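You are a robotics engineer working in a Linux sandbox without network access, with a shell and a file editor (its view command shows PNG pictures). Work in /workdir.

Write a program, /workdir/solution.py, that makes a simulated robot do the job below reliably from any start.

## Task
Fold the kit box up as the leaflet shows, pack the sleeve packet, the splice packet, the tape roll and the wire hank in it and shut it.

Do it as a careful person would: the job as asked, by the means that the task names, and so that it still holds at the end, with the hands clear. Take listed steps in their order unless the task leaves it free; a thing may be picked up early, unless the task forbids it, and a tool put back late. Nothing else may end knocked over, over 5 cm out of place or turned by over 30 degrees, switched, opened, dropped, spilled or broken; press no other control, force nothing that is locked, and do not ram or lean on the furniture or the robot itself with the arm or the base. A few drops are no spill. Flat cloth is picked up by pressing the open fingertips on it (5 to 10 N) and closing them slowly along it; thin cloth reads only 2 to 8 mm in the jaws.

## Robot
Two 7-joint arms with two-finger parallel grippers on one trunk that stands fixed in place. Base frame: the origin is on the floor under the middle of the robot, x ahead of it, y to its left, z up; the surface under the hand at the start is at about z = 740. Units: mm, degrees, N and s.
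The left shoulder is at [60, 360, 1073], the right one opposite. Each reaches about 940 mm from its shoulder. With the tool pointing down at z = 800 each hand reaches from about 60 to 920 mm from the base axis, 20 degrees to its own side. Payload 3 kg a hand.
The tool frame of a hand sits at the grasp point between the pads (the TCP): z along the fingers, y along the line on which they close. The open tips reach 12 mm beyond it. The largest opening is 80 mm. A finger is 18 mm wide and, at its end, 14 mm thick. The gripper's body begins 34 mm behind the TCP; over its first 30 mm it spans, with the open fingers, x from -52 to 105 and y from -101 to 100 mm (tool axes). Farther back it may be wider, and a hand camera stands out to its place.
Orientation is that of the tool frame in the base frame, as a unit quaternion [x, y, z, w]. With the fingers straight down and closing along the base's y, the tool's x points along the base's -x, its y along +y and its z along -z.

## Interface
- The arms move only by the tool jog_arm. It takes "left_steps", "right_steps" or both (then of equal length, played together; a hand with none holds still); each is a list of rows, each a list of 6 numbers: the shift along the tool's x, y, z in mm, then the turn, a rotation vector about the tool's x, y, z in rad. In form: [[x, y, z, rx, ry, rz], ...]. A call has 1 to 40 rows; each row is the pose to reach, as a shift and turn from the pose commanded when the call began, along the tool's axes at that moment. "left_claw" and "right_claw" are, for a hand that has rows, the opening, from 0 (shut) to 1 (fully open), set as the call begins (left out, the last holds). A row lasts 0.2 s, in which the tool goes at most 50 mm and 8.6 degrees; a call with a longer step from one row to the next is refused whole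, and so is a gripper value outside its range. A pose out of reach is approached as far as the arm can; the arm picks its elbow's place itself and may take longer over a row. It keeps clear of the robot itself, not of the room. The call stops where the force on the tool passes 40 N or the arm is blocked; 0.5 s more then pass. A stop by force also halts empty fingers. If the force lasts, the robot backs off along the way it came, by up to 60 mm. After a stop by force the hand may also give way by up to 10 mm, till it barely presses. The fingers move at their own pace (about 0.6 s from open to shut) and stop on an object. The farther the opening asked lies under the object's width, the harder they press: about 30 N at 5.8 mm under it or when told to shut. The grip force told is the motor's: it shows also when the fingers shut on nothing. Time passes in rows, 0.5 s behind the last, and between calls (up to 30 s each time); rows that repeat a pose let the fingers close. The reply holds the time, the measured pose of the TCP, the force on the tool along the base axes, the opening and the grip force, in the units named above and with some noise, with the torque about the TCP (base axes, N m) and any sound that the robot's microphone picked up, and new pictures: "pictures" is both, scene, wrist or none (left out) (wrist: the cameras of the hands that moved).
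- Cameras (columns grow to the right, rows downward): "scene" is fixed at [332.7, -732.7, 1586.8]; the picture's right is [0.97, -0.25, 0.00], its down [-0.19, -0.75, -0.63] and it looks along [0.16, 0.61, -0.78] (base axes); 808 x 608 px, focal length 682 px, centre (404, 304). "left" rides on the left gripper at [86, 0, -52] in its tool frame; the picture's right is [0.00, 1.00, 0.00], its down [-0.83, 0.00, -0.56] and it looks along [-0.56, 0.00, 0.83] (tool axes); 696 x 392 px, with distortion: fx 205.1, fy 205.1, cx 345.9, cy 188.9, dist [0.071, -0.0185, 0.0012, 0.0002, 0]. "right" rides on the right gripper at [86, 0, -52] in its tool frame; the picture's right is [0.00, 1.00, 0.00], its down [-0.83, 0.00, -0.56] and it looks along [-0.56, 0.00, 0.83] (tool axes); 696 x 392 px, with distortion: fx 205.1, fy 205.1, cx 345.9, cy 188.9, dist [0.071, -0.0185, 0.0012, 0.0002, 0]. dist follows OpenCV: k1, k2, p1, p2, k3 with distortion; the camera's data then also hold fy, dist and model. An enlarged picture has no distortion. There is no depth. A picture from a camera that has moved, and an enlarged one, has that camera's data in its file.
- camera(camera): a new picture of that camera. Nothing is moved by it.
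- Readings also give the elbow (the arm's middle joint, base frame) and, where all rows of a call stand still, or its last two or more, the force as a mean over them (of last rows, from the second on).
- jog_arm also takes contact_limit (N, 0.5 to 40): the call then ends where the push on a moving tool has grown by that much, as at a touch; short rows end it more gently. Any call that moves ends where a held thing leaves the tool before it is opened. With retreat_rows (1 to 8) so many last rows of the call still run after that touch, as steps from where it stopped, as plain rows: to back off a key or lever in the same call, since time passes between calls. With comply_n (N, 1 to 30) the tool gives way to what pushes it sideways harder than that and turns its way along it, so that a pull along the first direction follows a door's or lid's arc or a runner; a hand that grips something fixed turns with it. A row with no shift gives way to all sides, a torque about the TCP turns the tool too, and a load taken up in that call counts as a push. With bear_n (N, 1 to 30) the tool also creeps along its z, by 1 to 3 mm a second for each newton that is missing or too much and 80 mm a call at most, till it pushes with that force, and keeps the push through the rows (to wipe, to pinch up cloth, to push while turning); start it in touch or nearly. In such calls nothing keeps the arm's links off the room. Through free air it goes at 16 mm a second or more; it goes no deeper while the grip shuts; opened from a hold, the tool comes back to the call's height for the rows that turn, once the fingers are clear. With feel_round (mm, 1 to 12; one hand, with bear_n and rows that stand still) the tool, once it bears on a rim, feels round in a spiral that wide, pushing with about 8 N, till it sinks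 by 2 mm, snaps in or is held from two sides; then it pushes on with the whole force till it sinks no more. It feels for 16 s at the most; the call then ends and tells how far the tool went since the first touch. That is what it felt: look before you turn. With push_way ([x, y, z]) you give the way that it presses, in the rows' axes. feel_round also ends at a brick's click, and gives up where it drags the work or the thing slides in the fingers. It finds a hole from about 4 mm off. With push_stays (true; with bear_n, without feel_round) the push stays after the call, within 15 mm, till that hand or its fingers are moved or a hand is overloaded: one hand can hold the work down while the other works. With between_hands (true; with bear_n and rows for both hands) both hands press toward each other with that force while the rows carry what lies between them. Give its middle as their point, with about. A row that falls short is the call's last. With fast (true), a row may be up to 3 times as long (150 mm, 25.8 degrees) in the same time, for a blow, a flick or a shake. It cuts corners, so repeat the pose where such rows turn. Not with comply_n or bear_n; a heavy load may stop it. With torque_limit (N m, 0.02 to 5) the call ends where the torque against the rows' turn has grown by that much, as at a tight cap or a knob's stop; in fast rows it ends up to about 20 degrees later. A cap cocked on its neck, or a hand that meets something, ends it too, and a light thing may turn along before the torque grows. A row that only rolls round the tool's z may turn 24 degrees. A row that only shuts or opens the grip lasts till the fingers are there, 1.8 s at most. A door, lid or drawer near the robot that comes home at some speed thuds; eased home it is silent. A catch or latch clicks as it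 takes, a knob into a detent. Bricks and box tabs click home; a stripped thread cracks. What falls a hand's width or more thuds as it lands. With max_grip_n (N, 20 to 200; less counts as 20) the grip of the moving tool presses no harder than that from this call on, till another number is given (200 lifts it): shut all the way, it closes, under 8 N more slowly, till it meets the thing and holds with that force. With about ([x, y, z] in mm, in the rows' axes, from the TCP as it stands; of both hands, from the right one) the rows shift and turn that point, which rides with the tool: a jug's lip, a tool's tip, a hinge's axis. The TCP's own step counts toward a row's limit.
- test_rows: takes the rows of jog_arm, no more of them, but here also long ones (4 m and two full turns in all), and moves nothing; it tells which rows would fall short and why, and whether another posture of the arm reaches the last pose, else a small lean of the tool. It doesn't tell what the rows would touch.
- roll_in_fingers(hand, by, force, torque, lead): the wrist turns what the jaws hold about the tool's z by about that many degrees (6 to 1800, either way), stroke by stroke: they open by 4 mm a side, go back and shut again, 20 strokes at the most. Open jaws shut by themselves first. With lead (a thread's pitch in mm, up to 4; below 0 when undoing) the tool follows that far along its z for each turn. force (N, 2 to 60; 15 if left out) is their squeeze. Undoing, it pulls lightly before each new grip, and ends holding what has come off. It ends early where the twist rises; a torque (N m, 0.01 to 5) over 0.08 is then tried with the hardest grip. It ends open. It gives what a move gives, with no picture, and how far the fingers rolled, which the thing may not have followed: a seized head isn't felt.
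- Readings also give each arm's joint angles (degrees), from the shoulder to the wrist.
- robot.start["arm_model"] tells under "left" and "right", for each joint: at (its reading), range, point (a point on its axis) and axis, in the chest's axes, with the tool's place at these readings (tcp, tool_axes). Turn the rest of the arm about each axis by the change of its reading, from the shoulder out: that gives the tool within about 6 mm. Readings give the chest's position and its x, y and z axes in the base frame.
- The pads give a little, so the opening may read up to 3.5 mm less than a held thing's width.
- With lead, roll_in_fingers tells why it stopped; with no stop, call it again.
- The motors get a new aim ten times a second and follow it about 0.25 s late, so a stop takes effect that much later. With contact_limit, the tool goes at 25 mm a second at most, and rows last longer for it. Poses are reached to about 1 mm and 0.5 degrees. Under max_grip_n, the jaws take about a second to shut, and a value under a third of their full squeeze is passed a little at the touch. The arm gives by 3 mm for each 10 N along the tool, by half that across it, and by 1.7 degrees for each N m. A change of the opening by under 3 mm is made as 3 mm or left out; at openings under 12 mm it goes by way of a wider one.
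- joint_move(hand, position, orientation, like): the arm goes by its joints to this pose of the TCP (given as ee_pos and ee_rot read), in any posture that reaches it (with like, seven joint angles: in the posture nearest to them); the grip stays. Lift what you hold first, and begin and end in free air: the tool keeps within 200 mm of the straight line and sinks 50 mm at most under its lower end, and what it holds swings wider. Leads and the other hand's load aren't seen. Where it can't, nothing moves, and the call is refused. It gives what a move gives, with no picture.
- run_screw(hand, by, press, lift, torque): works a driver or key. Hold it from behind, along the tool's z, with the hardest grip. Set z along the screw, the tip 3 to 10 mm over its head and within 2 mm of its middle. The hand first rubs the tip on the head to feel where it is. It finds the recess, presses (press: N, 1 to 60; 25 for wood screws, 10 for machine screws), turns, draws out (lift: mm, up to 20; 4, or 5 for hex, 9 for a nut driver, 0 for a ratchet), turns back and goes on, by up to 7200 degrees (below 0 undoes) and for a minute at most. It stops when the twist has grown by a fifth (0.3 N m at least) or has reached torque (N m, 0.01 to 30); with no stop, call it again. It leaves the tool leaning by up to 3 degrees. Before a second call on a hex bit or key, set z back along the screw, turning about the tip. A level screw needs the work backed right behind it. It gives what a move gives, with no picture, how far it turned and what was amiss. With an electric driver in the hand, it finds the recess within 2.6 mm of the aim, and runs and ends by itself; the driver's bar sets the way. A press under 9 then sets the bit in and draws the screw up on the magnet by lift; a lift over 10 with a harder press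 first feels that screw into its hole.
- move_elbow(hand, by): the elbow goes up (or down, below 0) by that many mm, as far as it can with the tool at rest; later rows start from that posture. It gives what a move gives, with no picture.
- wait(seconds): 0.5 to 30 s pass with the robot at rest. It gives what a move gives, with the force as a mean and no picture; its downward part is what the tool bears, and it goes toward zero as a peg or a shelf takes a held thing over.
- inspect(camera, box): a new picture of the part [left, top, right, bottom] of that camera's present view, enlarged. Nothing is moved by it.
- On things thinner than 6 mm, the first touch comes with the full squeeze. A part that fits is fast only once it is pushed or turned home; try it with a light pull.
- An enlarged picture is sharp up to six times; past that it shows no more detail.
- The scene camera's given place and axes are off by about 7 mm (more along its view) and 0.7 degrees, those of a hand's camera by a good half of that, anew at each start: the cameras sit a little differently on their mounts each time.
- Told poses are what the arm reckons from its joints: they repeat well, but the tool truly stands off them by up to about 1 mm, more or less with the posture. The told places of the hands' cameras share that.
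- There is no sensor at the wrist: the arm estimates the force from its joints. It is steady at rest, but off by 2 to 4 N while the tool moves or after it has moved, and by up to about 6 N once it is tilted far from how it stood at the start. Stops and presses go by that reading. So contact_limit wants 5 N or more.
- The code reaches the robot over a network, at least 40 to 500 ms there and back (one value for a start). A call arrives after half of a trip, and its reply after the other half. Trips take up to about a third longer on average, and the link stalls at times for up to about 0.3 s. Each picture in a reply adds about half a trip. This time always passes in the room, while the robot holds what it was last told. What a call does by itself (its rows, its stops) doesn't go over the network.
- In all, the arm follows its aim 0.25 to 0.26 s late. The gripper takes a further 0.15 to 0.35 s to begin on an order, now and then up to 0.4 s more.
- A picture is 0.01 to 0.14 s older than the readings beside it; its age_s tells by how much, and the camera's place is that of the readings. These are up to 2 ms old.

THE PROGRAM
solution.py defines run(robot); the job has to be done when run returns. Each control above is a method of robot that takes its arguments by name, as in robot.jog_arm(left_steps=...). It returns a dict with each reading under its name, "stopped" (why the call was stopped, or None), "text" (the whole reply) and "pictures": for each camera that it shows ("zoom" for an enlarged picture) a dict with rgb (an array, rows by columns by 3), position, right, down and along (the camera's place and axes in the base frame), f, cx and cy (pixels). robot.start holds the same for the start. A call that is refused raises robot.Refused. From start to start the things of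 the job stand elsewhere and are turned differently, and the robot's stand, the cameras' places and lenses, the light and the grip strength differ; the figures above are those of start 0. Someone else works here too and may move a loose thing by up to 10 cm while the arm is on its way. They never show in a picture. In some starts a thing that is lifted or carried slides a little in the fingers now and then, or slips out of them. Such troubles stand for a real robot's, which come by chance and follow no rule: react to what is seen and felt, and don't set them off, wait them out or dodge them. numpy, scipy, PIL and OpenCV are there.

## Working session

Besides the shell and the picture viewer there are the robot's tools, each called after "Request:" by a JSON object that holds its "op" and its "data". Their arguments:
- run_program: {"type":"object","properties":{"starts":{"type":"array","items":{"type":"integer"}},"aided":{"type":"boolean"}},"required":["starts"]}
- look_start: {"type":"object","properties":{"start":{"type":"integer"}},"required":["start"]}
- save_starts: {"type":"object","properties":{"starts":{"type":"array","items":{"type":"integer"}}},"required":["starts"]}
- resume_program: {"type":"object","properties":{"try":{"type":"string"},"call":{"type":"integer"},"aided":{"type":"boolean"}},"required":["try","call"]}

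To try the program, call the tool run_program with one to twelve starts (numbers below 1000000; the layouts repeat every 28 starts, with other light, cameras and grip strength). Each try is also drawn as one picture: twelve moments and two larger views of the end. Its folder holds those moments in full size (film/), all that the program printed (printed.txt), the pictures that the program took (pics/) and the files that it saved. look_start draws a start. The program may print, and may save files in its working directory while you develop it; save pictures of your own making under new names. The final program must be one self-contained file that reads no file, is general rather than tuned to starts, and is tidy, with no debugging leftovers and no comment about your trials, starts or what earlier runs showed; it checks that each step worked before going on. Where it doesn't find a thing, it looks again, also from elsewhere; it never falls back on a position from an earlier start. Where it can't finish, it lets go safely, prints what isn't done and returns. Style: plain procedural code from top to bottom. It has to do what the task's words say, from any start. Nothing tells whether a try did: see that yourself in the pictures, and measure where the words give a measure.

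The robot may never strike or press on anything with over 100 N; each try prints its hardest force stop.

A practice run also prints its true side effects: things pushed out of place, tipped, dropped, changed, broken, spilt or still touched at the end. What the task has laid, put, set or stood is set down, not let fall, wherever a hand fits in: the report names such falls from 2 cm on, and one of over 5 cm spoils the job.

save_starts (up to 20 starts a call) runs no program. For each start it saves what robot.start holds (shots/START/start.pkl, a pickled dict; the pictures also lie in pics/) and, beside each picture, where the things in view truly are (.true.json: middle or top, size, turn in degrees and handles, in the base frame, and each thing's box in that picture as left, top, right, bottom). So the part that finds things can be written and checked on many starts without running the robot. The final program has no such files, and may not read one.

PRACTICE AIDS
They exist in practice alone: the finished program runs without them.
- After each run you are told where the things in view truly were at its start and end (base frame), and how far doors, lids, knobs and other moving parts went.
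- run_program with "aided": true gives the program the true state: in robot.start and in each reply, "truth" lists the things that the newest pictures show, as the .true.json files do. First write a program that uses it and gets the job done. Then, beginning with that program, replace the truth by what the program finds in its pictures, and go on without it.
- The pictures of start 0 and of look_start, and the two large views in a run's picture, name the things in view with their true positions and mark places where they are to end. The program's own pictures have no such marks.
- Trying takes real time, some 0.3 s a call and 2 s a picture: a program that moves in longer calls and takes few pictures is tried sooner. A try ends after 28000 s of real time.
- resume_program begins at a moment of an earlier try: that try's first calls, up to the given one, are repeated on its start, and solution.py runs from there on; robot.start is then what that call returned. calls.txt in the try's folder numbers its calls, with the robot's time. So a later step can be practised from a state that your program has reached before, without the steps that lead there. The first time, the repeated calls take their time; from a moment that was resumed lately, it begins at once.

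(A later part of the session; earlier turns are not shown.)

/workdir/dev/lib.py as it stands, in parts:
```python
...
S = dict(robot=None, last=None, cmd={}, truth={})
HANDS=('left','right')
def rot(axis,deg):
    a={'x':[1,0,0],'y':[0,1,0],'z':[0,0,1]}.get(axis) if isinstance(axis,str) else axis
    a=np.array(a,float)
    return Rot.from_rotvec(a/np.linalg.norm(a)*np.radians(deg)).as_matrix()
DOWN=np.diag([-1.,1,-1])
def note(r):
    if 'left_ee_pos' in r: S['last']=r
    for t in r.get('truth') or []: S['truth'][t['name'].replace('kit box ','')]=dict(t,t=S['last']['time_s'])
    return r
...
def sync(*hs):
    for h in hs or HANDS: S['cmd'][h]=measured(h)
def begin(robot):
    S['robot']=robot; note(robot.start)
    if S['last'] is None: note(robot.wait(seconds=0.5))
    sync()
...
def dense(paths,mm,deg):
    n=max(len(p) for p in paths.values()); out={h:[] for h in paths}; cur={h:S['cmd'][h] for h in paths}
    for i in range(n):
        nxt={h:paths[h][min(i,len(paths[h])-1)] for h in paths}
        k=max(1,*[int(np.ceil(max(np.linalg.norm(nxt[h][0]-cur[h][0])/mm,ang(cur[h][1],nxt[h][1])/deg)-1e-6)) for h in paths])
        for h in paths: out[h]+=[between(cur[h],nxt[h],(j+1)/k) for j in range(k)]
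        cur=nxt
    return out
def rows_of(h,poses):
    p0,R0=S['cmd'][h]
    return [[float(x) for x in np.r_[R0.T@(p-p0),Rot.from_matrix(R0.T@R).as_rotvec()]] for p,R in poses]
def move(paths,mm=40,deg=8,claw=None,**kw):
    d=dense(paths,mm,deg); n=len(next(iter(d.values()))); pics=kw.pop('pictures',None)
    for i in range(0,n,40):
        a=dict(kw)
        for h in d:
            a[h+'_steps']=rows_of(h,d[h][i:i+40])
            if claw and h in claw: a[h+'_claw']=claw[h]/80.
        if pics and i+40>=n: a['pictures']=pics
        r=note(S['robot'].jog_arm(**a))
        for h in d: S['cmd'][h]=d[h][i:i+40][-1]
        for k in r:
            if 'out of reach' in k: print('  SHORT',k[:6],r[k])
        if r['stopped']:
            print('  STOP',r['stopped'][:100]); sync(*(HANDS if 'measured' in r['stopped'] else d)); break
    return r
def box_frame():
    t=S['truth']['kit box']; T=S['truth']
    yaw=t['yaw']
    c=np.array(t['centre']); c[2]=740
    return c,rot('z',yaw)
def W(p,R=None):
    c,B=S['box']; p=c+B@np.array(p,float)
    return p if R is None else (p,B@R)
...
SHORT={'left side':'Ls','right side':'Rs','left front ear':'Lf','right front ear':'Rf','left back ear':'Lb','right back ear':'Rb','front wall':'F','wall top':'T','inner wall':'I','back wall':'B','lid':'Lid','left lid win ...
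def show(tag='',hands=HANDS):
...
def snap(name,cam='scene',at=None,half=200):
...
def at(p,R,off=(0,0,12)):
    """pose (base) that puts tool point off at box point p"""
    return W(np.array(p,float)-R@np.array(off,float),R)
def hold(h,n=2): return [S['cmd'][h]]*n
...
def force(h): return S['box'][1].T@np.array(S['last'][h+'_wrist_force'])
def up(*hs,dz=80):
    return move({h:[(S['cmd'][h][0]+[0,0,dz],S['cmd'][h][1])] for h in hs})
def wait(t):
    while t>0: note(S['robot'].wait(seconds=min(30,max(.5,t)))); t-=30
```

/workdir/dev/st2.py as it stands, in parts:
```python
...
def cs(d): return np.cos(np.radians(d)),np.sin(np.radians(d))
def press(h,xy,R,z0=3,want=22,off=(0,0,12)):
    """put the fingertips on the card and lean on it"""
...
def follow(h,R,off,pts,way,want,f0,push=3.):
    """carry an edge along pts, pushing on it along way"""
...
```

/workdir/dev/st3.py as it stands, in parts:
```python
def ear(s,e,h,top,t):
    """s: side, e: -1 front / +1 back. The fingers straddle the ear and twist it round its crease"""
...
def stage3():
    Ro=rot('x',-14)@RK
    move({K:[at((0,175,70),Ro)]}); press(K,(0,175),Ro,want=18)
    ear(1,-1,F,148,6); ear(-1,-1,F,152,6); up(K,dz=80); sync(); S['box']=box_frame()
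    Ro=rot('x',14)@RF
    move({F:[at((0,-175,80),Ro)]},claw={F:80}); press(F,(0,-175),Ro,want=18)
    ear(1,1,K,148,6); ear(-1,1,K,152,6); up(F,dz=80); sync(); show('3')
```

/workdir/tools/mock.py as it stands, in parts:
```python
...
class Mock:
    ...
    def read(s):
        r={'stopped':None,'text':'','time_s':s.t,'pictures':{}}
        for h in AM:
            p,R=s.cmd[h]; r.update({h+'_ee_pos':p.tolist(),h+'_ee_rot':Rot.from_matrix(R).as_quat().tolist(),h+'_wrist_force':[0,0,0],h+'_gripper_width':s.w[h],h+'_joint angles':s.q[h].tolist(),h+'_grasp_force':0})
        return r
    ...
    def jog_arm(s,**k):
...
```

```bash
cd /workdir; cat dev/st2.py dev/st3.py; cat tools/mk.sh; cat tools/dry.py; cat tools/mock.py; cat tools/sheet.py
```

```text
F,K='right','left'
RF=rot('z',90)@DOWN; RK=rot('z',-90)@DOWN; RA={F:RF,K:RK}; SY={F:-1,K:1}
def cs(d): return np.cos(np.radians(d)),np.sin(np.radians(d))
def press(h,xy,R,z0=3,want=22,off=(0,0,12)):
    """put the fingertips on the card and lean on it"""
    z=z0-min((R@np.array([sx*9,0,0]))[2] for sx in (-1,1))
    move({h:[at((*xy,z+3.5),R,off)]*2},mm=15); f0=force(h)[2]; z-=want*.2
    for i in range(5):
        move({h:[at((*xy,z),R,off)]},mm=1)
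        f=force(h)[2]-f0
        if f>want-2.5: break
        z-=min(4,(want-f)*.35)
    print('press %d %.0f'%(i,f),end=' ')
def pad(R,d,w=80):
    """tool offset of the pad's lower edge on side d"""
    return (0,np.sign(R[:,1]@d)*w/2,12)
def follow(h,R,off,pts,way,want,f0,push=3.):
    """carry an edge along pts, pushing on it along way"""
    way=np.array(way,float); log=[]
    for i,p in enumerate(pts):
        for k in range(4):
            move({h:[at(p+push*way,R,off)]},mm=2 if i<2 else 6)
            f=-(force(h)-f0)@way; push+=np.clip((want-f)*.7,-2,4); log.append('%.0f'%f)
            if f>want-(1.5 if i==0 else 3.5): break
        else: print('lost',i,*log); return None
    d=(tip(h,off)-p)@way; print('follow',*log,'push %.1f d %.1f'%(push,d))
    return d
def lever(s,h,o,ph0,top,sep):
    """hand h lifts the edge on side s, o pins the opposite wall"""
    R=rot('y',2.4*s)@RA[h]; y=15+sep/2*SY[h]; off=pad(R,[s,0,0])
    Ro=rot('x',-12*SY[o])@RA[o]; po=(-s*126,15+sep/2*SY[o])
    P=lambda *xz:{h:[at((s*x,y,z),R,off) for x,z in xz]}
    move({**P((152,50)),o:[at((*po,50),Ro)]},claw={h:80,o:0})
    press(o,po,Ro,want=22)
    move(P((152,6),(152,6)),mm=20); sync(h); f0=force(h)
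    move(P((150,.2)),mm=1.5)
    follow(h,R,off,[np.array([s*(-91.5+236.5*cs(p+ph0)[0]),y,.2+236*(cs(p+ph0)[1]-cs(ph0)[1])]) for p in (0,1.5,5,10,16,23,top)],[-s,0,0],7,f0)
    move(P(*[(-91.5+229*cs(p)[0],236*cs(p)[1]) for p in (24,17,10)],(158,38),(158,90)),mm=10)
    move({o:[(S['cmd'][o][0]+[0,0,30],S['cmd'][o][1])]},mm=5); up(o,dz=40); sync(o); show('off',[])
def wall_pt(s,y,ph,al,push=0):
    """pad's lower edge for a wall at this angle, the pad leaning out by al degrees"""
    c,n=cs(ph); ca,sa=cs(al)
    if ph<90-al:
        x,z=53.5*c+1.5*n,1.5+53.5*n-1.5*c; e=min(4+max(0,ph-35)*.25,12,(z-14.5*sa)/ca); x,z=x-sa*e-push,z-ca*e
    else: x,z=41.5*c+(1.5-push)*n,1.5+41.5*n-(1.5-push)*c
    return np.array([s*(91.5+x),y,z])
def wall_path(s,R,y,phis,al=15): return [at(wall_pt(s,y,ph,al,push),R,pad(R,[s,0,0])) for ph,push in phis]
def fold_side(s,h):
    al=7; R=rot('y',al*s)@RA[h]; y=42*SY[h]; off=pad(R,[s,0,0])
    move({h:[at((s*152,y,70),R,off),at((s*152,y,8),R,off),at((s*152,y,8),R,off)]},mm=25,claw={h:80}); sync(h); f0=force(h)
    move({h:[at((s*150,y,1.5),R,off)]},mm=1.5)
    d=follow(h,R,off,[wall_pt(s,y,p,al) for p in (6,11,17,24,32,42)],[-s,0,0],10,f0)
    if d is None: d=0
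    move({h:wall_path(s,R,y,[(p,d+2) for p in (52,62,72,82,90)],al)},mm=6)
    move({h:wall_path(s,R,y,[(p,0) for p in (80,65,50,40)]+[(40,-12)],al)+[at((s*148,y,75),R,off)]},mm=12); show('rest',[])
def overbend(s,h,top,t):
    R=rot('y',15*s)@RA[h]; y=55; off=pad(R,[s,0,0])
    move({h:[at((s*145,y,75),R,off)]+wall_path(s,R,y,[(40,-10)])},mm=25,claw={h:80})
    for tt in t:
        move({h:wall_path(s,R,y,[(p,2) for p in (45,58,72,85,98,110,120,130,top)])},mm=6); show('top',[h])
        wait(tt)
        move({h:wall_path(s,R,y,[(p,0) for p in (125,110,95,80,65,55)])},mm=10); show('rest after %d'%tt,[])
    move({h:wall_path(s,R,y,[(55,-8)])+[at((s*130,y,80),R,off)]},mm=15)
def stage2a():
    move({K:[at((100,150,200),RK)],F:[at((-100,-150,200),RF)]})
    lever(1,K,F,0,30,48); S['box']=box_frame()
    if S['truth']['left side']['now']<5: return
    lever(-1,F,K,2.5,32,95); S['box']=box_frame()
    return S['truth']['right side']['now']>5
def stage2b():
    Ro=rot('x',-14)@RK
    move({K:[at((14,45,60),Ro)],F:[at((-120,-60,70),RF)]},claw={K:80,F:80})
    press(K,(14,45),Ro,want=22)
    fold_side(-1,F); S['box']=box_frame()
    move({F:[at((-60,-90,90),RF),at((60,-90,90),RF)]})
    up(K,dz=25); sync(K); press(K,(-14,45),Ro,want=22)
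    fold_side(1,F); up(K,dz=80); sync(); S['box']=box_frame()
def stage2c():
    Ro=rot('x',-14)@RK
    move({K:[at((0,175,70),Ro)]}); press(K,(0,175),Ro,want=22)
    overbend(1,F,139,(10,)); S['box']=box_frame()
    overbend(-1,F,144,(10,)); up(K,dz=80); sync(); show('2c')
def ear(s,e,h,top,t):
    """s: side, e: -1 front / +1 back. The fingers straddle the ear and twist it round its crease"""
    def pose(a,lead,z=34):
        c,n=cs(a); turn=s*e
        return at((s*(94-47*n),e*(93.2+47*c),z),rot('z',turn*(a+lead-90))@DOWN)
    move({h:[pose(0,24,80)]},claw={h:55}); move({h:[pose(0,24)]},mm=20)
    move({h:hold(h,3)},claw={h:12})
    move({h:[pose(a,30) for a in (0,15,30,45)]},deg=5); show('ear45',[])
    move({h:[pose(a,30) for a in (60,75,90,105,120,135,top)]},deg=7); show('top',[h]); wait(t)
    move({h:[pose(a,l) for a,l in ((135,28),(120,26),(105,22),(90,5))]})
    move({h:hold(h,2)+[pose(90,5,80)]},claw={h:30},mm=15); show('rest',[])
def stage3():
    Ro=rot('x',-14)@RK
    move({K:[at((0,175,70),Ro)]}); press(K,(0,175),Ro,want=18)
    ear(1,-1,F,148,6); ear(-1,-1,F,152,6); up(K,dz=80); sync(); S['box']=box_frame()
    Ro=rot('x',14)@RF
    move({F:[at((0,-175,80),Ro)]},claw={F:80}); press(F,(0,-175),Ro,want=18)
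    ear(1,1,K,148,6); ear(-1,1,K,152,6); up(F,dz=80); sync(); show('3')
#!/bin/bash
cat /workdir/dev/lib.py - > /workdir/solution.py
import sys,re,numpy as np
sys.path.insert(0,'/workdir/tools'); import mock
src=open('/workdir/solution.py').read(); g={}; exec(src,g)
bx=float(sys.argv[1]); m=mock.Mock(); m.bx=bx
g['begin'](m); B=(np.array([bx,-70,740.]),np.eye(3)); g['S']['box']=B; g['box_frame']=lambda:B
g['show']=lambda tag='',h=None: m.report(tag); g['snap']=lambda *a,**k:None
import collections; g['S']['truth']=collections.defaultdict(lambda:{'now':50})
for st in sys.argv[2:]: eval(st,g)
import pickle,numpy as np,sys
from scipy.spatial.transform import Rotation as Rot
from scipy.spatial import cKDTree
ST=pickle.load(open('/workdir/shots/0/start.pkl','rb')); AM=ST['arm_model']; CH=np.array([0,0,1073.])
def fk(h,q):
    m=AM[h]; R=np.eye(3); t=np.zeros(3); P=[];A=[]
    for i in range(7):
        p=np.array(m['point'][i]); a=np.array(m['axis'][i]); P.append(R@p+t+CH); A.append(R@a)
        Ri=Rot.from_rotvec(a*np.radians(q[i]-m['at'][i])).as_matrix(); t=R@(p-Ri@p)+t; R=R@Ri
    return R@m['tcp']+t+CH, R@np.array(m['tool_axes']).T, np.array(P),np.array(A)
def ik(h,q,p,R):
    q=np.array(q,float); lim=np.array(AM[h]['range']); home=np.array([0,0,0,125,0,55,0.])
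    for it in range(30):
        p0,R0,P,A=fk(h,q); e=np.r_[(p-p0)/1000,Rot.from_matrix(R@R0.T).as_rotvec()]
        if it>0 and np.abs(e).max()<2e-4: break
        J=np.r_[np.cross(A,(p0-P)/1000).T,A.T]; Ji=J.T@np.linalg.inv(J@J.T+1e-4*np.eye(6))
        d=Ji@e
        if it==0: d+=(np.eye(7)-Ji@J)@(np.radians(home-q)*[1,1,1,1,1,1,0.3])*.05
        q=np.clip(q+np.degrees(d)*min(1,.3/max(1e-9,np.abs(d).max())),lim[:,0]+2,lim[:,1]-2)
    return q,np.linalg.norm(e[:3])*1000+np.degrees(np.linalg.norm(e[3:]))
def grid(x,y,z,s=10):
    g=[np.linspace(a,b,max(2,int((b-a)/s)+1)) for a,b in (x,y,z)]; G=np.stack(np.meshgrid(*g,indexing='ij'),-1); m=np.ones(G.shape[:3],bool); m[1:-1,1:-1,1:-1]=0
    return G[m]
def cyl(p,a,t0,t1,r,s=12):
    u=np.cross(a,[.3,.5,.81]);u/=np.linalg.norm(u);v=np.cross(a,u); out=[]
    for t in np.linspace(t0,t1,max(2,int(abs(t1-t0)/s))):
        for rr in ([r] if t not in (t0,t1) else [r*.9,r*.6,r*.3]):
            th=np.linspace(0,6.283,int(6.283*rr/s)+2); out.append(p+a*t+rr*(np.outer(np.cos(th),u)+np.outer(np.sin(th),v)))
    return np.vstack(out)
b=grid((-1,1),(-101,101),(-105,-34)); b[:,0]*=np.interp(b[:,2],[-105,-34],[30,19])
HANDP={'body':b,'cam':np.vstack([grid((68,107),(-14,14),(-74,-36)),grid((30,70),(-6,6),(-95,-65))]),'black':grid((-52,-30),(-14,14),(-80,-42)),
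 'l7':np.vstack([cyl(np.zeros(3),np.array([0,0,1.]),-290,-105,45),grid((-38,38),(-88,-40),(-145,-110))])}
SG={"left":1,"right":-1}
def parts(h,q,w):
    p,R,P,A=fk(h,q); o={k:v@R.T+p for k,v in HANDP.items()}
    f=np.vstack([grid((-9,9),(w/2,w/2+14.5),(-5,12),6),grid((-10,10),(w/2,w/2+26),(-34,-15),6)]); o['fing']=np.vstack([f,f*[1,-1,1]])@R.T+p
    a6=A[5]*SG[h]; a5=A[4]*np.sign(A[4]@(P[4]-P[3])); r=P[6]-P[5]; r-=A[6]*(r@A[6]); r/=np.linalg.norm(r)
    o['l6']=np.vstack([cyl(P[5],a6,-45,50,50),cyl(P[5]+r*88,a6,0,80,42)])
    o['l5']=np.vstack([cyl(P[5],a6,-115,-45,46),cyl(P[5]-a6*78,a5,-170,0,35),cyl(P[5],a5,-384,-190,58)])
    o['elbow']=cyl(P[3],A[3],-100,100,58)
    return o
def gap(q,w):
    L=parts('left',q['left'],w['left']);Rr=parts('right',q['right'],w['right'])
    la=np.vstack(list(L.values()));ra=np.vstack(list(Rr.values()));ln=np.repeat(list(L),[len(v) for v in L.values()]);rn=np.repeat(list(Rr),[len(v) for v in Rr.values()])
    d,i=cKDTree(la).query(ra,distance_upper_bound=80); j=d.argmin()
    al=np.vstack([la[ln!='fing'],ra[rn!='fing']])
    return (d[j],ln[i[j]]+'/'+rn[j]) if np.isfinite(d[j]) else (80,''), al[:,2].min()-740, (np.vstack([la,ra])@[1,0,-.65]).max()+.65*740
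class Mock:
    class Refused(Exception): pass
    def __init__(s):
        s.q={h:np.array(AM[h]['at']) for h in AM}; s.w={h:80 for h in AM}; s.cmd={h:fk(h,s.q[h])[:2] for h in AM}; s.t=0; s.start=s.read(); s.reset()
    def reset(s): s.st=dict(gap=(99,''),low=999,err=0,lim=(999,''),far=0)
    def report(s,n): 
        t=s.st; print('%s: g%.0f %s low%.0f%s%s X%.0f'%(n,t['gap'][0],t['gap'][1] if t['gap'][0]<20 else '',t['low'],' ERR%.0f'%t['err'] if t['err']>1 else '',' lim%.0f%s'%t['lim'] if t['lim'][0]<15 else '',t['far']-s.bx),end=' | '); s.reset()
    def read(s):
        r={'stopped':None,'text':'','time_s':s.t,'pictures':{}}
        for h in AM:
            p,R=s.cmd[h]; r.update({h+'_ee_pos':p.tolist(),h+'_ee_rot':Rot.from_matrix(R).as_quat().tolist(),h+'_wrist_force':[0,0,0],h+'_gripper_width':s.w[h],h+'_joint angles':s.q[h].tolist(),h+'_grasp_force':0})
        return r
    def wait(s,seconds): s.t+=seconds; return s.read()
    def jog_arm(s,**k):
        c0=dict(s.cmd); hs=[h for h in AM if h+'_steps' in k]; n=len(k[hs[0]+'_steps']); s.t+=.2*n+.8; s.calls=getattr(s,'calls',0)+1
        for h in hs:
            if h+'_claw' in k: s.w[h]=80*k[h+'_claw']
        for i in range(n):
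            for h in hs:
                r=np.array(k[h+'_steps'][i]); p,R=c0[h]; new=(p+R@r[:3],R@Rot.from_rotvec(r[3:]).as_matrix())
                assert np.linalg.norm(new[0]-s.cmd[h][0])<=50.01
                s.cmd[h]=new; s.q[h],e=ik(h,s.q[h],*new); s.st['err']=max(s.st['err'],e)
                lim=np.array(AM[h]['range']); m=np.minimum(s.q[h]-lim[:,0],lim[:,1]-s.q[h]); s.st['lim']=min(s.st['lim'],(m.min(),'%s%d'%(h[0],m.argmin()+1)))
            if i%3==0 or i==n-1:
                g,low,far=gap(s.q,s.w); s.st['gap']=min(s.st['gap'],(g[0],g[1]+'@%d.%d'%(s.calls,i))); s.st['low']=min(s.st['low'],low); s.st['far']=max(s.st['far'],far)
        return s.read()
if __name__=='__main__':
    q={'left':[31.8, 86.9, 35.2, 25.9, -37.4, 72.0, 33.1],'right':[18.2, 24.8, 7.6, 146.3, -19.8, 9.7, 58.3]}
    print(gap(q,{'left':80,'right':80}))
    for h in q:
        p,R,_,_=fk(h,q[h]); q0=np.array(AM[h]['at']); p0,R0,_,_=fk(h,q0)
        for t in np.linspace(0,1,20): q0,e=ik(h,q0,p0+(p-p0)*t,R0@Rot.from_rotvec(t*Rot.from_matrix(R0.T@R).as_rotvec()).as_matrix())
        print(p.round(),q0.round())
import sys,glob,os,numpy as np,cv2
from PIL import Image
# usage: sheet.py [run prefix|last] [glob] [cols] [width]
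run=sys.argv[1] if len(sys.argv)>1 else 'last'
d=sorted(glob.glob('/workdir/runs/*'),key=os.path.getmtime)[-1] if run=='last' else glob.glob('/workdir/runs/%s*'%run)[0]
fs=[]
for g in (sys.argv[2] if len(sys.argv)>2 else 's[0-9]*.png').split(','): fs+=sorted(glob.glob(d+'/'+g))
cols=int(sys.argv[3]) if len(sys.argv)>3 else 3; w=int(sys.argv[4]) if len(sys.argv)>4 else 500
I=[]
for f in fs:
    im=Image.open(f).convert('RGB'); a=np.array(im.resize((w,int(w*im.height/im.width)),Image.LANCZOS))
    cv2.putText(a,os.path.basename(f)[:-4],(3,14),0,.5,(255,255,0),1); I.append(a)
h=max(a.shape[0] for a in I); I=[np.pad(a,((0,h-a.shape[0]),(0,0),(0,0))) for a in I]
while len(I)%cols: I.append(0*I[0])
Image.fromarray(np.vstack([np.hstack(I[i:i+cols]) for i in range(0,len(I),cols)])).save('/workdir/view/s.png'); print(d,len(fs))
```

```bash
cd /workdir; ls runs | tail -5; tail -5 runs/031*/calls.txt; tail -40 runs/031*/printed.txt; ls runs/031*
```

```text
027_start22
028_start10
029_start10
030_start10
031_start10
134 299.6 s jog_arm
135 299.8 s camera
136 300.2 s inspect
137 300.9 s camera
138 301.4 s camera
press 1 16 ear45 t=198 Rf=46 Lb=-1 Rb=-1 Lw=1 Rw=1 box[0, 0, 2] y3 t0
top t=202 Rs=87 Rf=148 Lb=-1 Rb=-1 Lw=1 Rw=1 box[0, -1, 2] y3 t0 |r [68.4, -54.1, 34.2] F[-3.7, -3.7, 1.9] w14
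  STOP stopped in row 6 (right hand): the held thing left the tool; the commanded pose is now the measured 
rest t=214 Rs=78 Rf=87 Lb=-1 Rb=-1 Lw=1 Rw=1 box[0, -1, 2] y3 t0
ear45 t=223 Lf=47 Lb=-1 Rb=-1 Lw=1 Rw=1 box[-2, -1, 2] y3 t0
  STOP stopped in row 8 (right hand): the held thing left the tool; the commanded pose is now the measured 
top t=225 Ls=88 Lf=106 Rf=86 Rb=-1 Rw=1 box[-3, -20, 2] y5 t0 |r [-48.5, -100.3, 34.5] F[1.0, -3.1, -1.2] w9
rest t=238 Ls=80 Lf=67 Rf=86 Lb=-1 Rb=-1 Rw=1 box[-4, 2, 2] y5 t0
press 1 16 ear45 t=256 Rs=86 Lf=67 Rf=86 Rb=46 Rw=1 box[1, 0, 2] y5 t0
top t=261 Ls=80 Rs=87 Lf=67 Rf=86 Lb=-1 Rb=148 F=-0 box[1, 0, 2] y5 t0 |l [69.5, 53.8, 34.2] F[-3.6, 2.6, 1.0] w13
  STOP stopped in row 5 (left hand): the held thing left the tool; the commanded pose is now the measured o
rest t=273 Rs=78 Lf=67 Rf=86 Lb=-0 Rb=87 box[1, 0, 2] y5 t0
ear45 t=282 Ls=88 Lf=67 Rf=86 Lb=47 Rb=87 Lw=1 box[-1, 1, 2] y5 t0
top t=287 Ls=86 Rs=78 Lf=67 Rf=86 Lb=150 Rb=87 box[-4, -2, 2] y2 t0 |l [-71.7, 51.9, 34.1] F[2.6, 1.9, 1.3] w13
  STOP stopped in row 6 (left hand): the held thing left the tool; the commanded pose is now the measured o
rest t=298 Ls=79 Lf=67 Rf=86 Lb=89 Rb=87 box[-3, -2, 2] y2 t0
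3 t=300 Ls=79 Lf=67 Rf=86 Lb=89 Rb=87 box[-3, -2, 2] y2 t0 |l [-47.4, 93.1, 79.8] F[-0.5, -1.0, -0.4] w30 |r [0.6, -175.6, 85.4] F[-0.5, -2.9, -1.2] w80
calls.txt
film
film.png
pics
printed.txt
s01_a.png
s02_a.png
s03_a.png
solution.py
```

View /workdir/view/leaf.png

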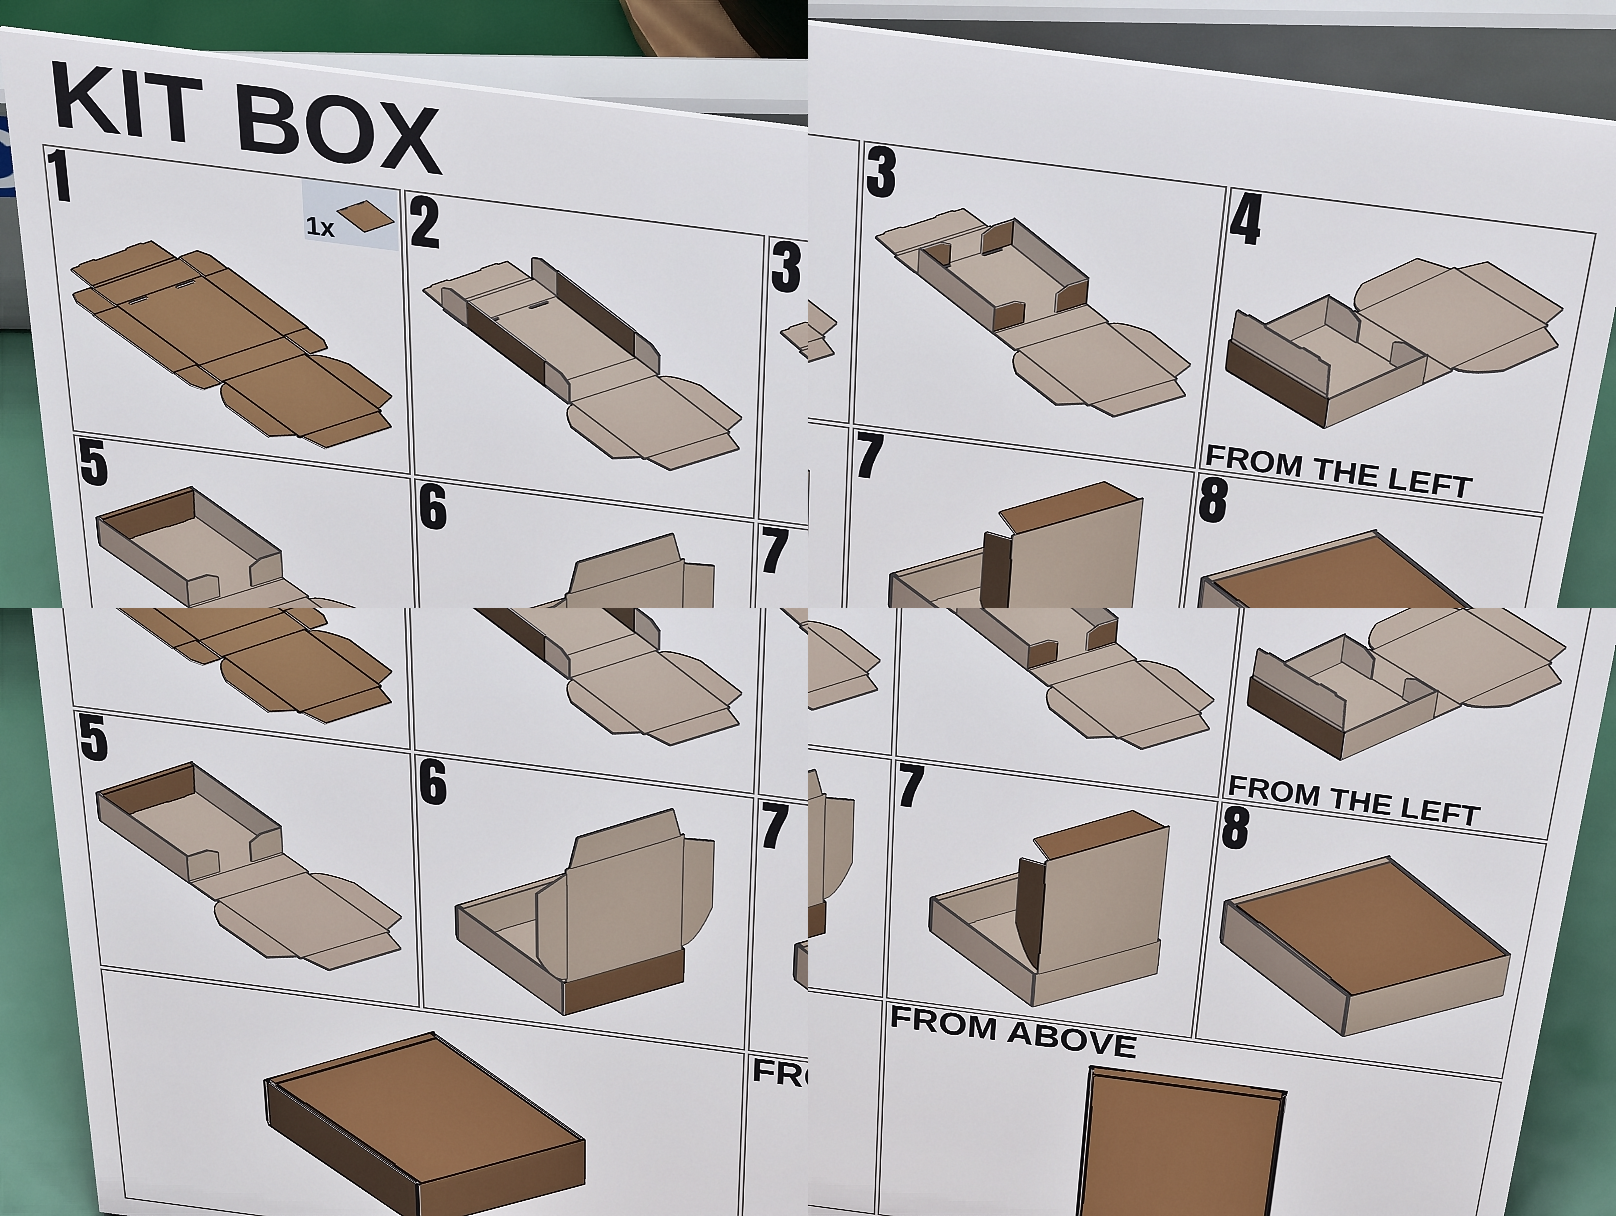

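```bash
cd /workdir; python - <<'E'
s=open('dev/lib.py').read()
a=s.index('def move('); b=s.index('def box_frame')
s=s[:a]+'''def move(paths,mm=40,deg=8,claw=None,**kw):
    d=dense(paths,mm,deg); pics=kw.pop('pictures',None); n=len(next(iter(d.values()))); i=0
    while i<n:
        a=dict(kw)
        for h in d:
            a[h+'_steps']=rows_of(h,d[h][i:i+40])
            if claw and h in claw: a[h+'_claw']=claw[h]/80.
        if pics and i+40>=n: a['pictures']=pics
        r=note(S['robot'].jog_arm(**a))
        for h in d: S['cmd'][h]=d[h][i:i+40][-1]
        for k in r:
            if 'out of reach' in k: print('  SHORT',k[:6],r[k])
            if 'sound' in k or 'heard' in k: print('  SOUND',k,r[k])
        if r['stopped']:
            print('  STOP',r['stopped'][:70])
            if 'left the tool' in r['stopped']:
                sync(*d); j=min(n-1,i+int(r['stopped'].split('row ')[1].split()[0].strip(':,'))-1) if 'row ' in r['stopped'] else n-1
                d=dense({h:d[h][j:] for h in d},mm,deg); n=len(next(iter(d.values()))); i=0; continue
            sync(*(HANDS if 'measured' in r['stopped'] else d)); break
        i+=40
    return r
'''+s[b:]
s=s.replace("""    for k in r:
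        if 'sound' in k or 'heard' in k: o+=' SOUND %s %s'%(k,r[k])
""","")
open('dev/lib.py','w').write(s)
s=open('dev/st3.py').read()
a=s.index('def ear('); b=s.index('def stage3')
s='''def ear(s,e,h,top,t):
    """s: side, e: -1 front / +1 back. The fingers pinch the ear and turn it round its crease"""
    def pose(a,z=34):
        c,n=cs(a)
        return at((s*(92.5-45*n),e*(93.2+45*c),z),rot('z',s*e*(a-90))@DOWN)
    move({h:[pose(0,80)]},claw={h:50}); move({h:[pose(0)]},mm=20)
    move({h:hold(h,1)},claw={h:0},max_grip_n=20); show('pinch',[h]); print(S['last'][h+'_grasp_force'])
    move({h:[pose(a) for a in list(range(15,top,15))+[top]]},deg=7.5); show('top',[h]); wait(t)
    move({h:[pose(a) for a in (135,120,105,90)]})
    move({h:hold(h,4)+[pose(90,80)]},claw={h:30},mm=15); show('rest',[])
'''+s[b:]
open('dev/st3.py','w').write(s)
E
(cat dev/st2.py dev/st3.py; cat <<'E'
def run(robot):
    begin(robot); note(robot.camera(camera='scene')); note(robot.camera(camera='left')); note(robot.camera(camera='right')); S['box']=box_frame()
    stage3(); snap('a',at=W((0,0,20)),half=250)
E
) | tools/mk.sh; python tools/dry.py 556 'stage3()'
```

```text
press 4 0 pinch: g80  low6 X141 | 0
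top: g80  low6 X137 | rest: g80  low6 X104 | pinch: g80  low6 lim11r7 X84 | 0
top: g80  low6 X84 | rest: g80  low6 X84 | press 4 0 pinch: g80  low6 X141 | 0
top: g80  low6 X137 | rest: g80  low6 X104 | pinch: g80  low6 lim2l7 X84 | 0
top: g80  low6 lim9l7 X84 | rest: g80  low6 X84 | 3: g80  low46 X58 | 
```

Request:
{"op": "resume_program", "data": {"try": "030_start10", "call": 92, "aided": true}}

```text
start 10: the program ran to its end; ended at 301 s after 44 calls; force stops 0; side effects: none; picture: runs/032_start10/film.png
truly, at the start (base frame, mm): kit box middle [556.0, -53.0, 741.0], turned 1.0 degrees; sleeve packet middle [791.0, -521.0, 750.0], turned -171.0 degrees; kit box inside top [556.0, -52.0, 743.0], turned 1.0 degrees; splice packet middle [490.0, -382.0, 750.0], turned -66.0 degrees; tape roll middle [764.0, 256.0, 749.0], turned 157.0 degrees; wire hank middle [847.0, 332.0, 750.0], turned -176.0 degrees; kit box inner wall middle [558.0, -236.0, 741.0], turned to -0.0 degrees (shut 90.0, open 0.0); kit box wall top middle [558.0, -206.0, 741.0], turned to -0.0 degrees (shut 90.0, open 0.0); kit box front wall middle [558.0, -176.0, 741.0], turned to -0.0 degrees (shut 90.0, open 0.0); kit box lid middle [553.0, 188.0, 741.0], turned to 0.0 degrees (shut 90.0, open 0.0); kit box right front ear middle [676.0, -174.0, 741.0], turned to -0.0 degrees (shut 90.0, open 0.0); kit box lid flap middle [552.0, 301.0, 741.0], turned to 0.0 degrees (shut 90.0, open 0.0); kit box right lid wing middle [661.0, 193.0, 741.0], turned to 0.0 degrees (shut 90.0, open 0.0); kit box left lid wing middle [445.0, 190.0, 741.0], turned to 0.0 degrees (shut 90.0, open 0.0); kit box back wall middle [555.0, 70.0, 741.0], turned to -0.0 degrees (shut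 90.0, open 0.0); kit box left front ear middle [440.0, -177.0, 741.0], turned to -0.0 degrees (shut 90.0, open 0.0)
truly, at the end (base frame, mm): kit box middle [563.0, -56.0, 742.0], turned 3.0 degrees; sleeve packet middle [791.0, -521.0, 750.0], turned -171.0 degrees; kit box inside top [563.0, -55.0, 743.0], turned 3.0 degrees; splice packet middle [490.0, -382.0, 750.0], turned -66.0 degrees; tape roll middle [764.0, 256.0, 749.0], turned 157.0 degrees; wire hank middle [847.0, 332.0, 750.0], turned -176.0 degrees; kit box left back ear middle [494.0, 34.0, 771.0], turned to 90.0 degrees (shut 90.0, open 0.0); kit box inner wall middle [572.0, -239.0, 742.0], turned to 0.1 degrees (shut 90.0, open 0.0); kit box wall top middle [571.0, -209.0, 742.0], turned to 0.0 degrees (shut 90.0, open 0.0); kit box front wall middle [569.0, -179.0, 742.0], turned to -0.2 degrees (shut 90.0, open 0.0); kit box back wall middle [558.0, 67.0, 741.0], turned to 0.0 degrees (shut 90.0, open 0.0); kit box left front ear middle [503.0, -153.0, 771.0], turned to 89.3 degrees (shut 90.0, open 0.0); kit box right front ear middle [634.0, -148.0, 772.0], turned to 87.0 degrees (shut 90.0, open 0.0); kit box left side middle [469.0, -61.0, 768.0], turned to 83.8 degrees (shut 90.0, open 0.0); kit box right back ear middle [625.0, 41.0, 772.0], turned to 87.0 degrees (shut 90.0, open 0.0); kit box lid middle [552.0, 185.0, 741.0], turned to 0.0 degrees (shut 90.0, open 0.0)
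truly, parts that move: kit box inner wall turns from 90 (shut) to 0 (open) degrees: -0 at the start, -0.1 to 0.8 on the way, 0.1 at the end; kit box wall top turns from 90 (shut) to 0 (open) degrees: -0 at the start, -0.2 to 0.3 on the way, 0 at the end; kit box front wall turns from 90 (shut) to 0 (open) degrees: -0 at the start, -1.3 to 0.2 on the way, -0.2 at the end; kit box lid turns from 90 (shut) to 0 (open) degrees: 0 at the start, 0 to 0.5 on the way, 0 at the end; kit box right front ear turns from 90 (shut) to 0 (open) degrees: -0 at the start, -0.9 to 148.1 on the way, 87 at the end; kit box lid flap turns from 90 (shut) to 0 (open) degrees: 0 at the start, 0 to 0.3 on the way, 0.3 at the end; kit box right lid wing turns from 90 (shut) to 0 (open) degrees: 0 at the start, 0 to 1.3 on the way, 1.3 at the end; kit box left lid wing turns from 90 (shut) to 0 (open) degrees: 0 at the start, 0 to 1.2 on the way, 1.2 at the end
press 1 16 pinch t=198 Lb=-1 Rb=-1 Lw=1 Rw=1 box[0, 0, 2] y3 t0 |r [91.4, -138.8, 34.3] F[-0.6, -1.9, 0.0] w3
18.7
top t=203 Rs=90 Rf=148 Lb=-1 Rb=-1 Lw=1 Rw=1 box[0, 0, 1] y3 t0 |r [67.9, -55.5, 34.6] F[-0.6, -2.8, 1.2] w3
rest t=214 Rs=82 Rf=87 Lb=-1 Rb=-1 Lw=1 Rw=1 box[1, 0, 2] y3 t0
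pinch t=223 Lb=-1 Rb=-1 Lw=1 Rw=1 box[0, 0, 2] y3 t0 |r [-92.9, -138.2, 34.2] F[1.6, -2.4, 0.2] w3
18.6
top t=228 Ls=89 Lf=151 Lb=-1 Rb=-1 B=-1 Lid=0 Lw=1 Rw=1 box[0, 0, 2] y2 t0 |r [-71.2, -53.1, 34.5] F[2.0, 1.3, 2.1] w3
rest t=240 Ls=84 Lf=89 Lb=-1 Rb=-1 B=-1 Lid=0 Lw=1 Rw=1 box[0, 0, 2] y2 t0
press 2 17 pinch t=258 Rs=90 Lf=89 Rf=87 B=-1 Rw=1 box[1, 0, 2] y2 t0 |l [92.0, 137.9, 34.9] F[-0.4, -1.2, 1.1] w3
19.3
top t=262 Ls=84 Rs=89 Lf=89 Rf=87 Lb=-1 Rb=148 box[1, 0, 2] y2 t0 |l [68.5, 55.2, 34.5] F[-2.5, 3.7, 0.8] w3
rest t=274 Rs=82 Lf=89 Rf=87 Lb=-0 Rb=87 box[2, 0, 2] y2 t0
pinch t=282 Ls=90 Lf=89 Rf=87 Lw=1 box[1, 0, 2] y3 t0 |l [-92.0, 137.5, 35.4] F[1.1, -0.2, 0.1] w3
19.5
top t=287 Ls=89 Rs=82 Lf=89 Rf=87 Lb=153 Rb=87 F=-1 I=1 box[1, 0, 2] y3 t0 |l [-71.4, 50.8, 35.5] F[1.2, -4.2, 2.1] w3
rest t=299 Ls=84 Lf=89 Rf=87 Lb=90 Rb=87 box[1, 0, 2] y3 t0
3 t=300 Ls=84 Lf=89 Rf=87 Lb=90 Rb=87 box[0, 0, 2] y3 t0 |l [-47.2, 92.0, 80.6] F[0.1, -0.2, -0.6] w30 |r [-0.6, -175.0, 77.6] F[1.2, 0.7, -0.9] w80
```

```bash
cd /workdir
tail -4 runs/032*/calls.txt
cat > dev/st4.py <<'E'
def chain_pt(ph,push=0):
    c,n=cs(ph); e=min(1.3+max(0,ph-30)*.25,12)
    return np.array([0,-96.6-112*c-1.5*n+push,1.5+112*n-min(ph/20,1)*1.5*c-e])
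def stage4():
    Ro=rot('x',-14)@RK; w=50; R=DOWN; off=(0,w/2+14.5,12)
    move({K:[at((0,175,70),Ro)],F:[at((0,-216,70),R,off)]},claw={K:80,F:w}); press(K,(0,175),Ro,want=20)
    move({F:[at((0,-216,6),R,off)]*2},mm=20); sync(F); f0=force(F)
    move({F:[at((0,-214,.2),R,off)]},mm=1.5)
    d=follow(F,R,off,[chain_pt(p) for p in (0,2,6,12,20,30,42)],[0,1,0],6,f0); show('42',[F])
    if d is None: return
    move({F:[at(chain_pt(p,2),R,off) for p in (52,62,72,82,90)]},mm=8); show('90',[F]); snap('90',at=W((0,-90,50)),half=150)
    def over(t,r):
        c,n=cs(t); return (0,-96.6+r*n-1.5*c,54.5+r*c+1.5*n)
    move({F:[at(over(t,r),R,off) for t,r in ((15,47),(30,47),(45,47))]},mm=5); show('135',[F]); snap('135',at=W((0,-90,50)),half=150)
    move({F:[at(over(t,r),R,off) for t,r in ((60,48),(75,50),(86,54),(90,62))]},mm=5); show('180',[F]); snap('180',at=W((0,-90,50)),half=150)
    for t in (112,132,150,165):
        c,n=cs(t); y=-89.9+40*n-1.5*c
        move({F:[at((0,(y-98.1)/2,54.5+40*c+1.5*n),R)]*2},mm=5,claw={F:y+98.1}); show('in%d'%t,[F])
        if t==132: snap('222',at=W((0,-90,50)),half=150)
    move({F:[at((0,-93.2,14.5),R)]*3},mm=3,claw={F:0},max_grip_n=30); show('pinch',[F]); print(S['last']['text'][-600:]); snap('pinch',at=W((0,-90,50)),half=150)
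    move({F:hold(F,4)+[at((0,-93.2,90),R)]},claw={F:30},mm=15); up(K); sync(); show('4'); snap('end',at=W((0,-50,50)),half=150)
E
(cat dev/st2.py dev/st3.py dev/st4.py; cat <<'E'
def run(robot):
    begin(robot); note(robot.camera(camera='scene')); note(robot.camera(camera='left')); note(robot.camera(camera='right')); S['box']=box_frame()
    stage4()
E
) | tools/mk.sh; grep -n "def show" -A12 dev/lib.py
```

```text
133 299.2 s jog_arm
134 300.3 s jog_arm
135 300.6 s camera
136 301.0 s inspect
70:def show(tag='',hands=HANDS):
71-    r=S['last']; T=S['truth']; o='%s t=%.0f '%(tag,r['time_s'])
72-    o+=' '.join('%s=%.0f'%(v,T[k]['now']) for k,v in SHORT.items() if k in T and T[k]['t']==r['time_s'] and abs(T[k]['now'])>=0.5)
73-    if 'kit box' in T and 'box' in S: o+=' box%s y%.0f t%.0f'%(inbox(T['kit box']['centre']).round().astype(int).tolist(),T['kit box']['yaw'],T['kit box']['tilt'])
74-    for h in hands:
75-        if 'box' in S:
76-            p,R=measured(h)
77-            o+=' |%s %s F%s w%.0f'%(h[0],inbox(p+12*R[:,2]).round(1).tolist(),(S['box'][1].T@r[h+'_wrist_force']).round(1).tolist(),r[h+'_gripper_width'])
78-    print(o)
79-def snap(name,cam='scene',at=None,half=200):
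80-    rb=S['robot']
81-    if at is None: r=note(rb.camera(camera=cam)); p=r['pictures'][cam]
82-    else:
```

Request:
{"op": "resume_program", "data": {"try": "032_start10", "call": 134, "aided": true}}

```text
start 10: the program ran to its end; ended at 349 s after 33 calls; force stops 0; side effects: none; picture: runs/033_start10/film.png
truly, at the start (base frame, mm): kit box middle [556.0, -53.0, 741.0], turned 1.0 degrees; sleeve packet middle [791.0, -521.0, 750.0], turned -171.0 degrees; kit box inside top [556.0, -52.0, 743.0], turned 1.0 degrees; splice packet middle [490.0, -382.0, 750.0], turned -66.0 degrees; tape roll middle [764.0, 256.0, 749.0], turned 157.0 degrees; wire hank middle [847.0, 332.0, 750.0], turned -176.0 degrees; kit box inner wall middle [558.0, -236.0, 741.0], turned to -0.0 degrees (shut 90.0, open 0.0); kit box wall top middle [558.0, -206.0, 741.0], turned to -0.0 degrees (shut 90.0, open 0.0); kit box front wall middle [558.0, -176.0, 741.0], turned to -0.0 degrees (shut 90.0, open 0.0); kit box lid middle [553.0, 188.0, 741.0], turned to 0.0 degrees (shut 90.0, open 0.0); kit box right front ear middle [676.0, -174.0, 741.0], turned to -0.0 degrees (shut 90.0, open 0.0); kit box lid flap middle [552.0, 301.0, 741.0], turned to 0.0 degrees (shut 90.0, open 0.0); kit box right lid wing middle [661.0, 193.0, 741.0], turned to 0.0 degrees (shut 90.0, open 0.0); kit box left lid wing middle [445.0, 190.0, 741.0], turned to 0.0 degrees (shut 90.0, open 0.0); kit box back wall middle [555.0, 70.0, 741.0], turned to -0.0 degrees (shut 90.0, open 0.0); kit box left front ear middle [440.0, -177.0, 741.0], turned to -0.0 degrees (shut 90.0, open 0.0)
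truly, at the end (base frame, mm): kit box middle [564.0, -56.0, 742.0], turned 3.0 degrees; sleeve packet middle [791.0, -521.0, 750.0], turned -171.0 degrees; kit box inside top [564.0, -54.0, 743.0], turned 3.0 degrees; splice packet middle [490.0, -382.0, 750.0], turned -66.0 degrees; tape roll middle [764.0, 256.0, 749.0], turned 157.0 degrees; wire hank middle [847.0, 332.0, 750.0], turned -176.0 degrees; kit box right front ear middle [634.0, -148.0, 772.0], turned to 87.0 degrees (shut 90.0, open 0.0); kit box left front ear middle [503.0, -153.0, 771.0], turned to 89.2 degrees (shut 90.0, open 0.0); kit box front wall middle [570.0, -179.0, 746.0], turned to 10.2 degrees (shut 90.0, open 0.0); kit box back wall middle [558.0, 67.0, 742.0], turned to -0.0 degrees (shut 90.0, open 0.0); kit box wall top middle [571.0, -208.0, 752.0], turned to 8.4 degrees (shut 90.0, open 0.0); kit box lid middle [552.0, 185.0, 741.0], turned to 0.0 degrees (shut 90.0, open 0.0); kit box inner wall middle [572.0, -236.0, 761.0], turned to -1.3 degrees (shut 90.0, open 0.0); kit box left back ear middle [494.0, 34.0, 771.0], turned to 90.0 degrees (shut 90.0, open 0.0); kit box right back ear middle [625.0, 42.0, 772.0], turned to 87.0 degrees (shut 90.0, open 0.0); kit box right side middle [659.0, -52.0, 768.0], turned to 82.5 degrees (shut 90.0, open 0.0)
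truly, parts that move: kit box inner wall turns from 90 (shut) to 0 (open) degrees: -0 at the start, -1.3 to 12.3 on the way, -1.3 at the end; kit box wall top turns from 90 (shut) to 0 (open) degrees: -0 at the start, -0.2 to 13.5 on the way, 8.4 at the end; kit box front wall turns from 90 (shut) to 0 (open) degrees: -0 at the start, -1.3 to 27.2 on the way, 10.2 at the end; kit box lid turns from 90 (shut) to 0 (open) degrees: 0 at the start, 0 to 0.5 on the way, 0 at the end; kit box right front ear turns from 90 (shut) to 0 (open) degrees: -0 at the start, -0.9 to 148.1 on the way, 87 at the end; kit box lid flap turns from 90 (shut) to 0 (open) degrees: 0 at the start, 0 to 0.3 on the way, 0.3 at the end; kit box right lid wing turns from 90 (shut) to 0 (open) degrees: 0 at the start, 0 to 1.3 on the way, 1.3 at the end; kit box left lid wing turns from 90 (shut) to 0 (open) degrees: 0 at the start, 0 to 1.2 on the way, 1.2 at the end
press 1 19 follow 5 6 4 7 7 7 6 push 3.3 d 0.6
42 t=324 Rf=87 Lb=90 Rb=87 F=27 T=14 I=12 Lw=1 Rw=1 box[1, 0, 1] y3 t0 |r [0.3, -219.7, 70.8] F[1.7, -7.2, 0.7] w50
90 t=327 Lf=89 Rf=87 Lb=90 Rb=87 F=10 T=8 I=-1 Lw=1 box[1, 0, 2] y3 t0 |r [0.3, -135.9, 101.2] F[1.3, -3.6, 0.2] w50
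135 t=331 Lf=89 Rf=87 Lb=90 Rb=87 F=10 T=8 I=-1 Lw=1 box[1, 0, 2] y3 t0 |r [0.3, -104.0, 88.6] F[-0.9, -0.8, -0.3] w50
180 t=335 Ls=84 Lf=89 Rf=87 Lb=90 Rb=87 F=10 T=8 I=-1 box[1, 0, 2] y3 t0 |r [0.1, -74.7, 55.8] F[1.0, -2.8, -0.1] w50
in112 t=337 Ls=84 Lf=89 Rf=87 Lb=90 Rb=87 F=10 T=8 I=-1 box[1, 0, 2] y3 t0 |r [0.6, -75.4, 40.4] F[1.5, 0.1, 1.9] w46
in132 t=339 Ls=84 Lf=89 Rf=87 Lb=90 Rb=87 F=10 T=8 I=-1 box[1, 0, 2] y3 t0 |r [0.5, -79.1, 28.6] F[0.8, 0.2, 0.4] w40
in150 t=341 Ls=84 Lf=89 Rf=87 Lb=90 Rb=87 F=10 T=8 I=-1 box[1, 0, 2] y3 t0 |r [1.0, -84.2, 20.3] F[0.1, -1.1, 1.3] w30
in165 t=342 Lf=89 Rf=87 Lb=90 Rb=87 F=10 T=8 I=-1 Lw=1 box[1, 0, 2] y3 t0 |r [0.1, -88.6, 16.0] F[-0.3, -0.4, 1.6] w20
pinch t=344 Lf=89 Rf=87 Lb=90 Rb=87 F=10 T=8 I=-1 Lw=1 box[1, 0, 2] y3 t0 |r [0.2, -93.9, 14.4] F[0.1, -0.4, 0.2] w0
_joint angles: [0.5, 36.0, 21.7, 128.5, 1.2, 12.6, -70.3]
left_elbow: [307.0, 327.0, 1283.9]
right_ee_pos: [568.1, -149.7, 766.4]
right_ee_rot: [-0.025, 1.0, -0.003, 0.0]
right_wrist_force: [0.1, -0.4, 0.2]
right_mean force: [-0.13, -0.2, 0.43]
right_torque: [0.01, -0.02, 0.15]
right_gripper_width: 0.0
right_grasp_force: 14.9
right_joint angles: [41.0, 33.9, -16.3, 124.3, 21.5, 24.5, 4.7]
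right_elbow: [258.1, -219.1, 1291.1]
right joints allow a turn about the tool's z of: [140.0, -270.0]
chest position: [-0.4, 0.1, 1072.9]
chest axes: [[1.0, 0.0, 0.0005], [0.0, 1.0, 0.0], [-0.0005, 0.0, 1.0]]
4 t=349 Rs=82 Lf=89 Rf=87 Lb=90 Rb=87 F=10 T=8 I=-1 box[1, 0, 2] y3 t0 |l [-0.1, 175.4, 76.7] F[-0.5, 0.5, 0.8] w80 |r [1.1, -94.0, 89.0] F[0.7, -1.2, 0.4] w30
```

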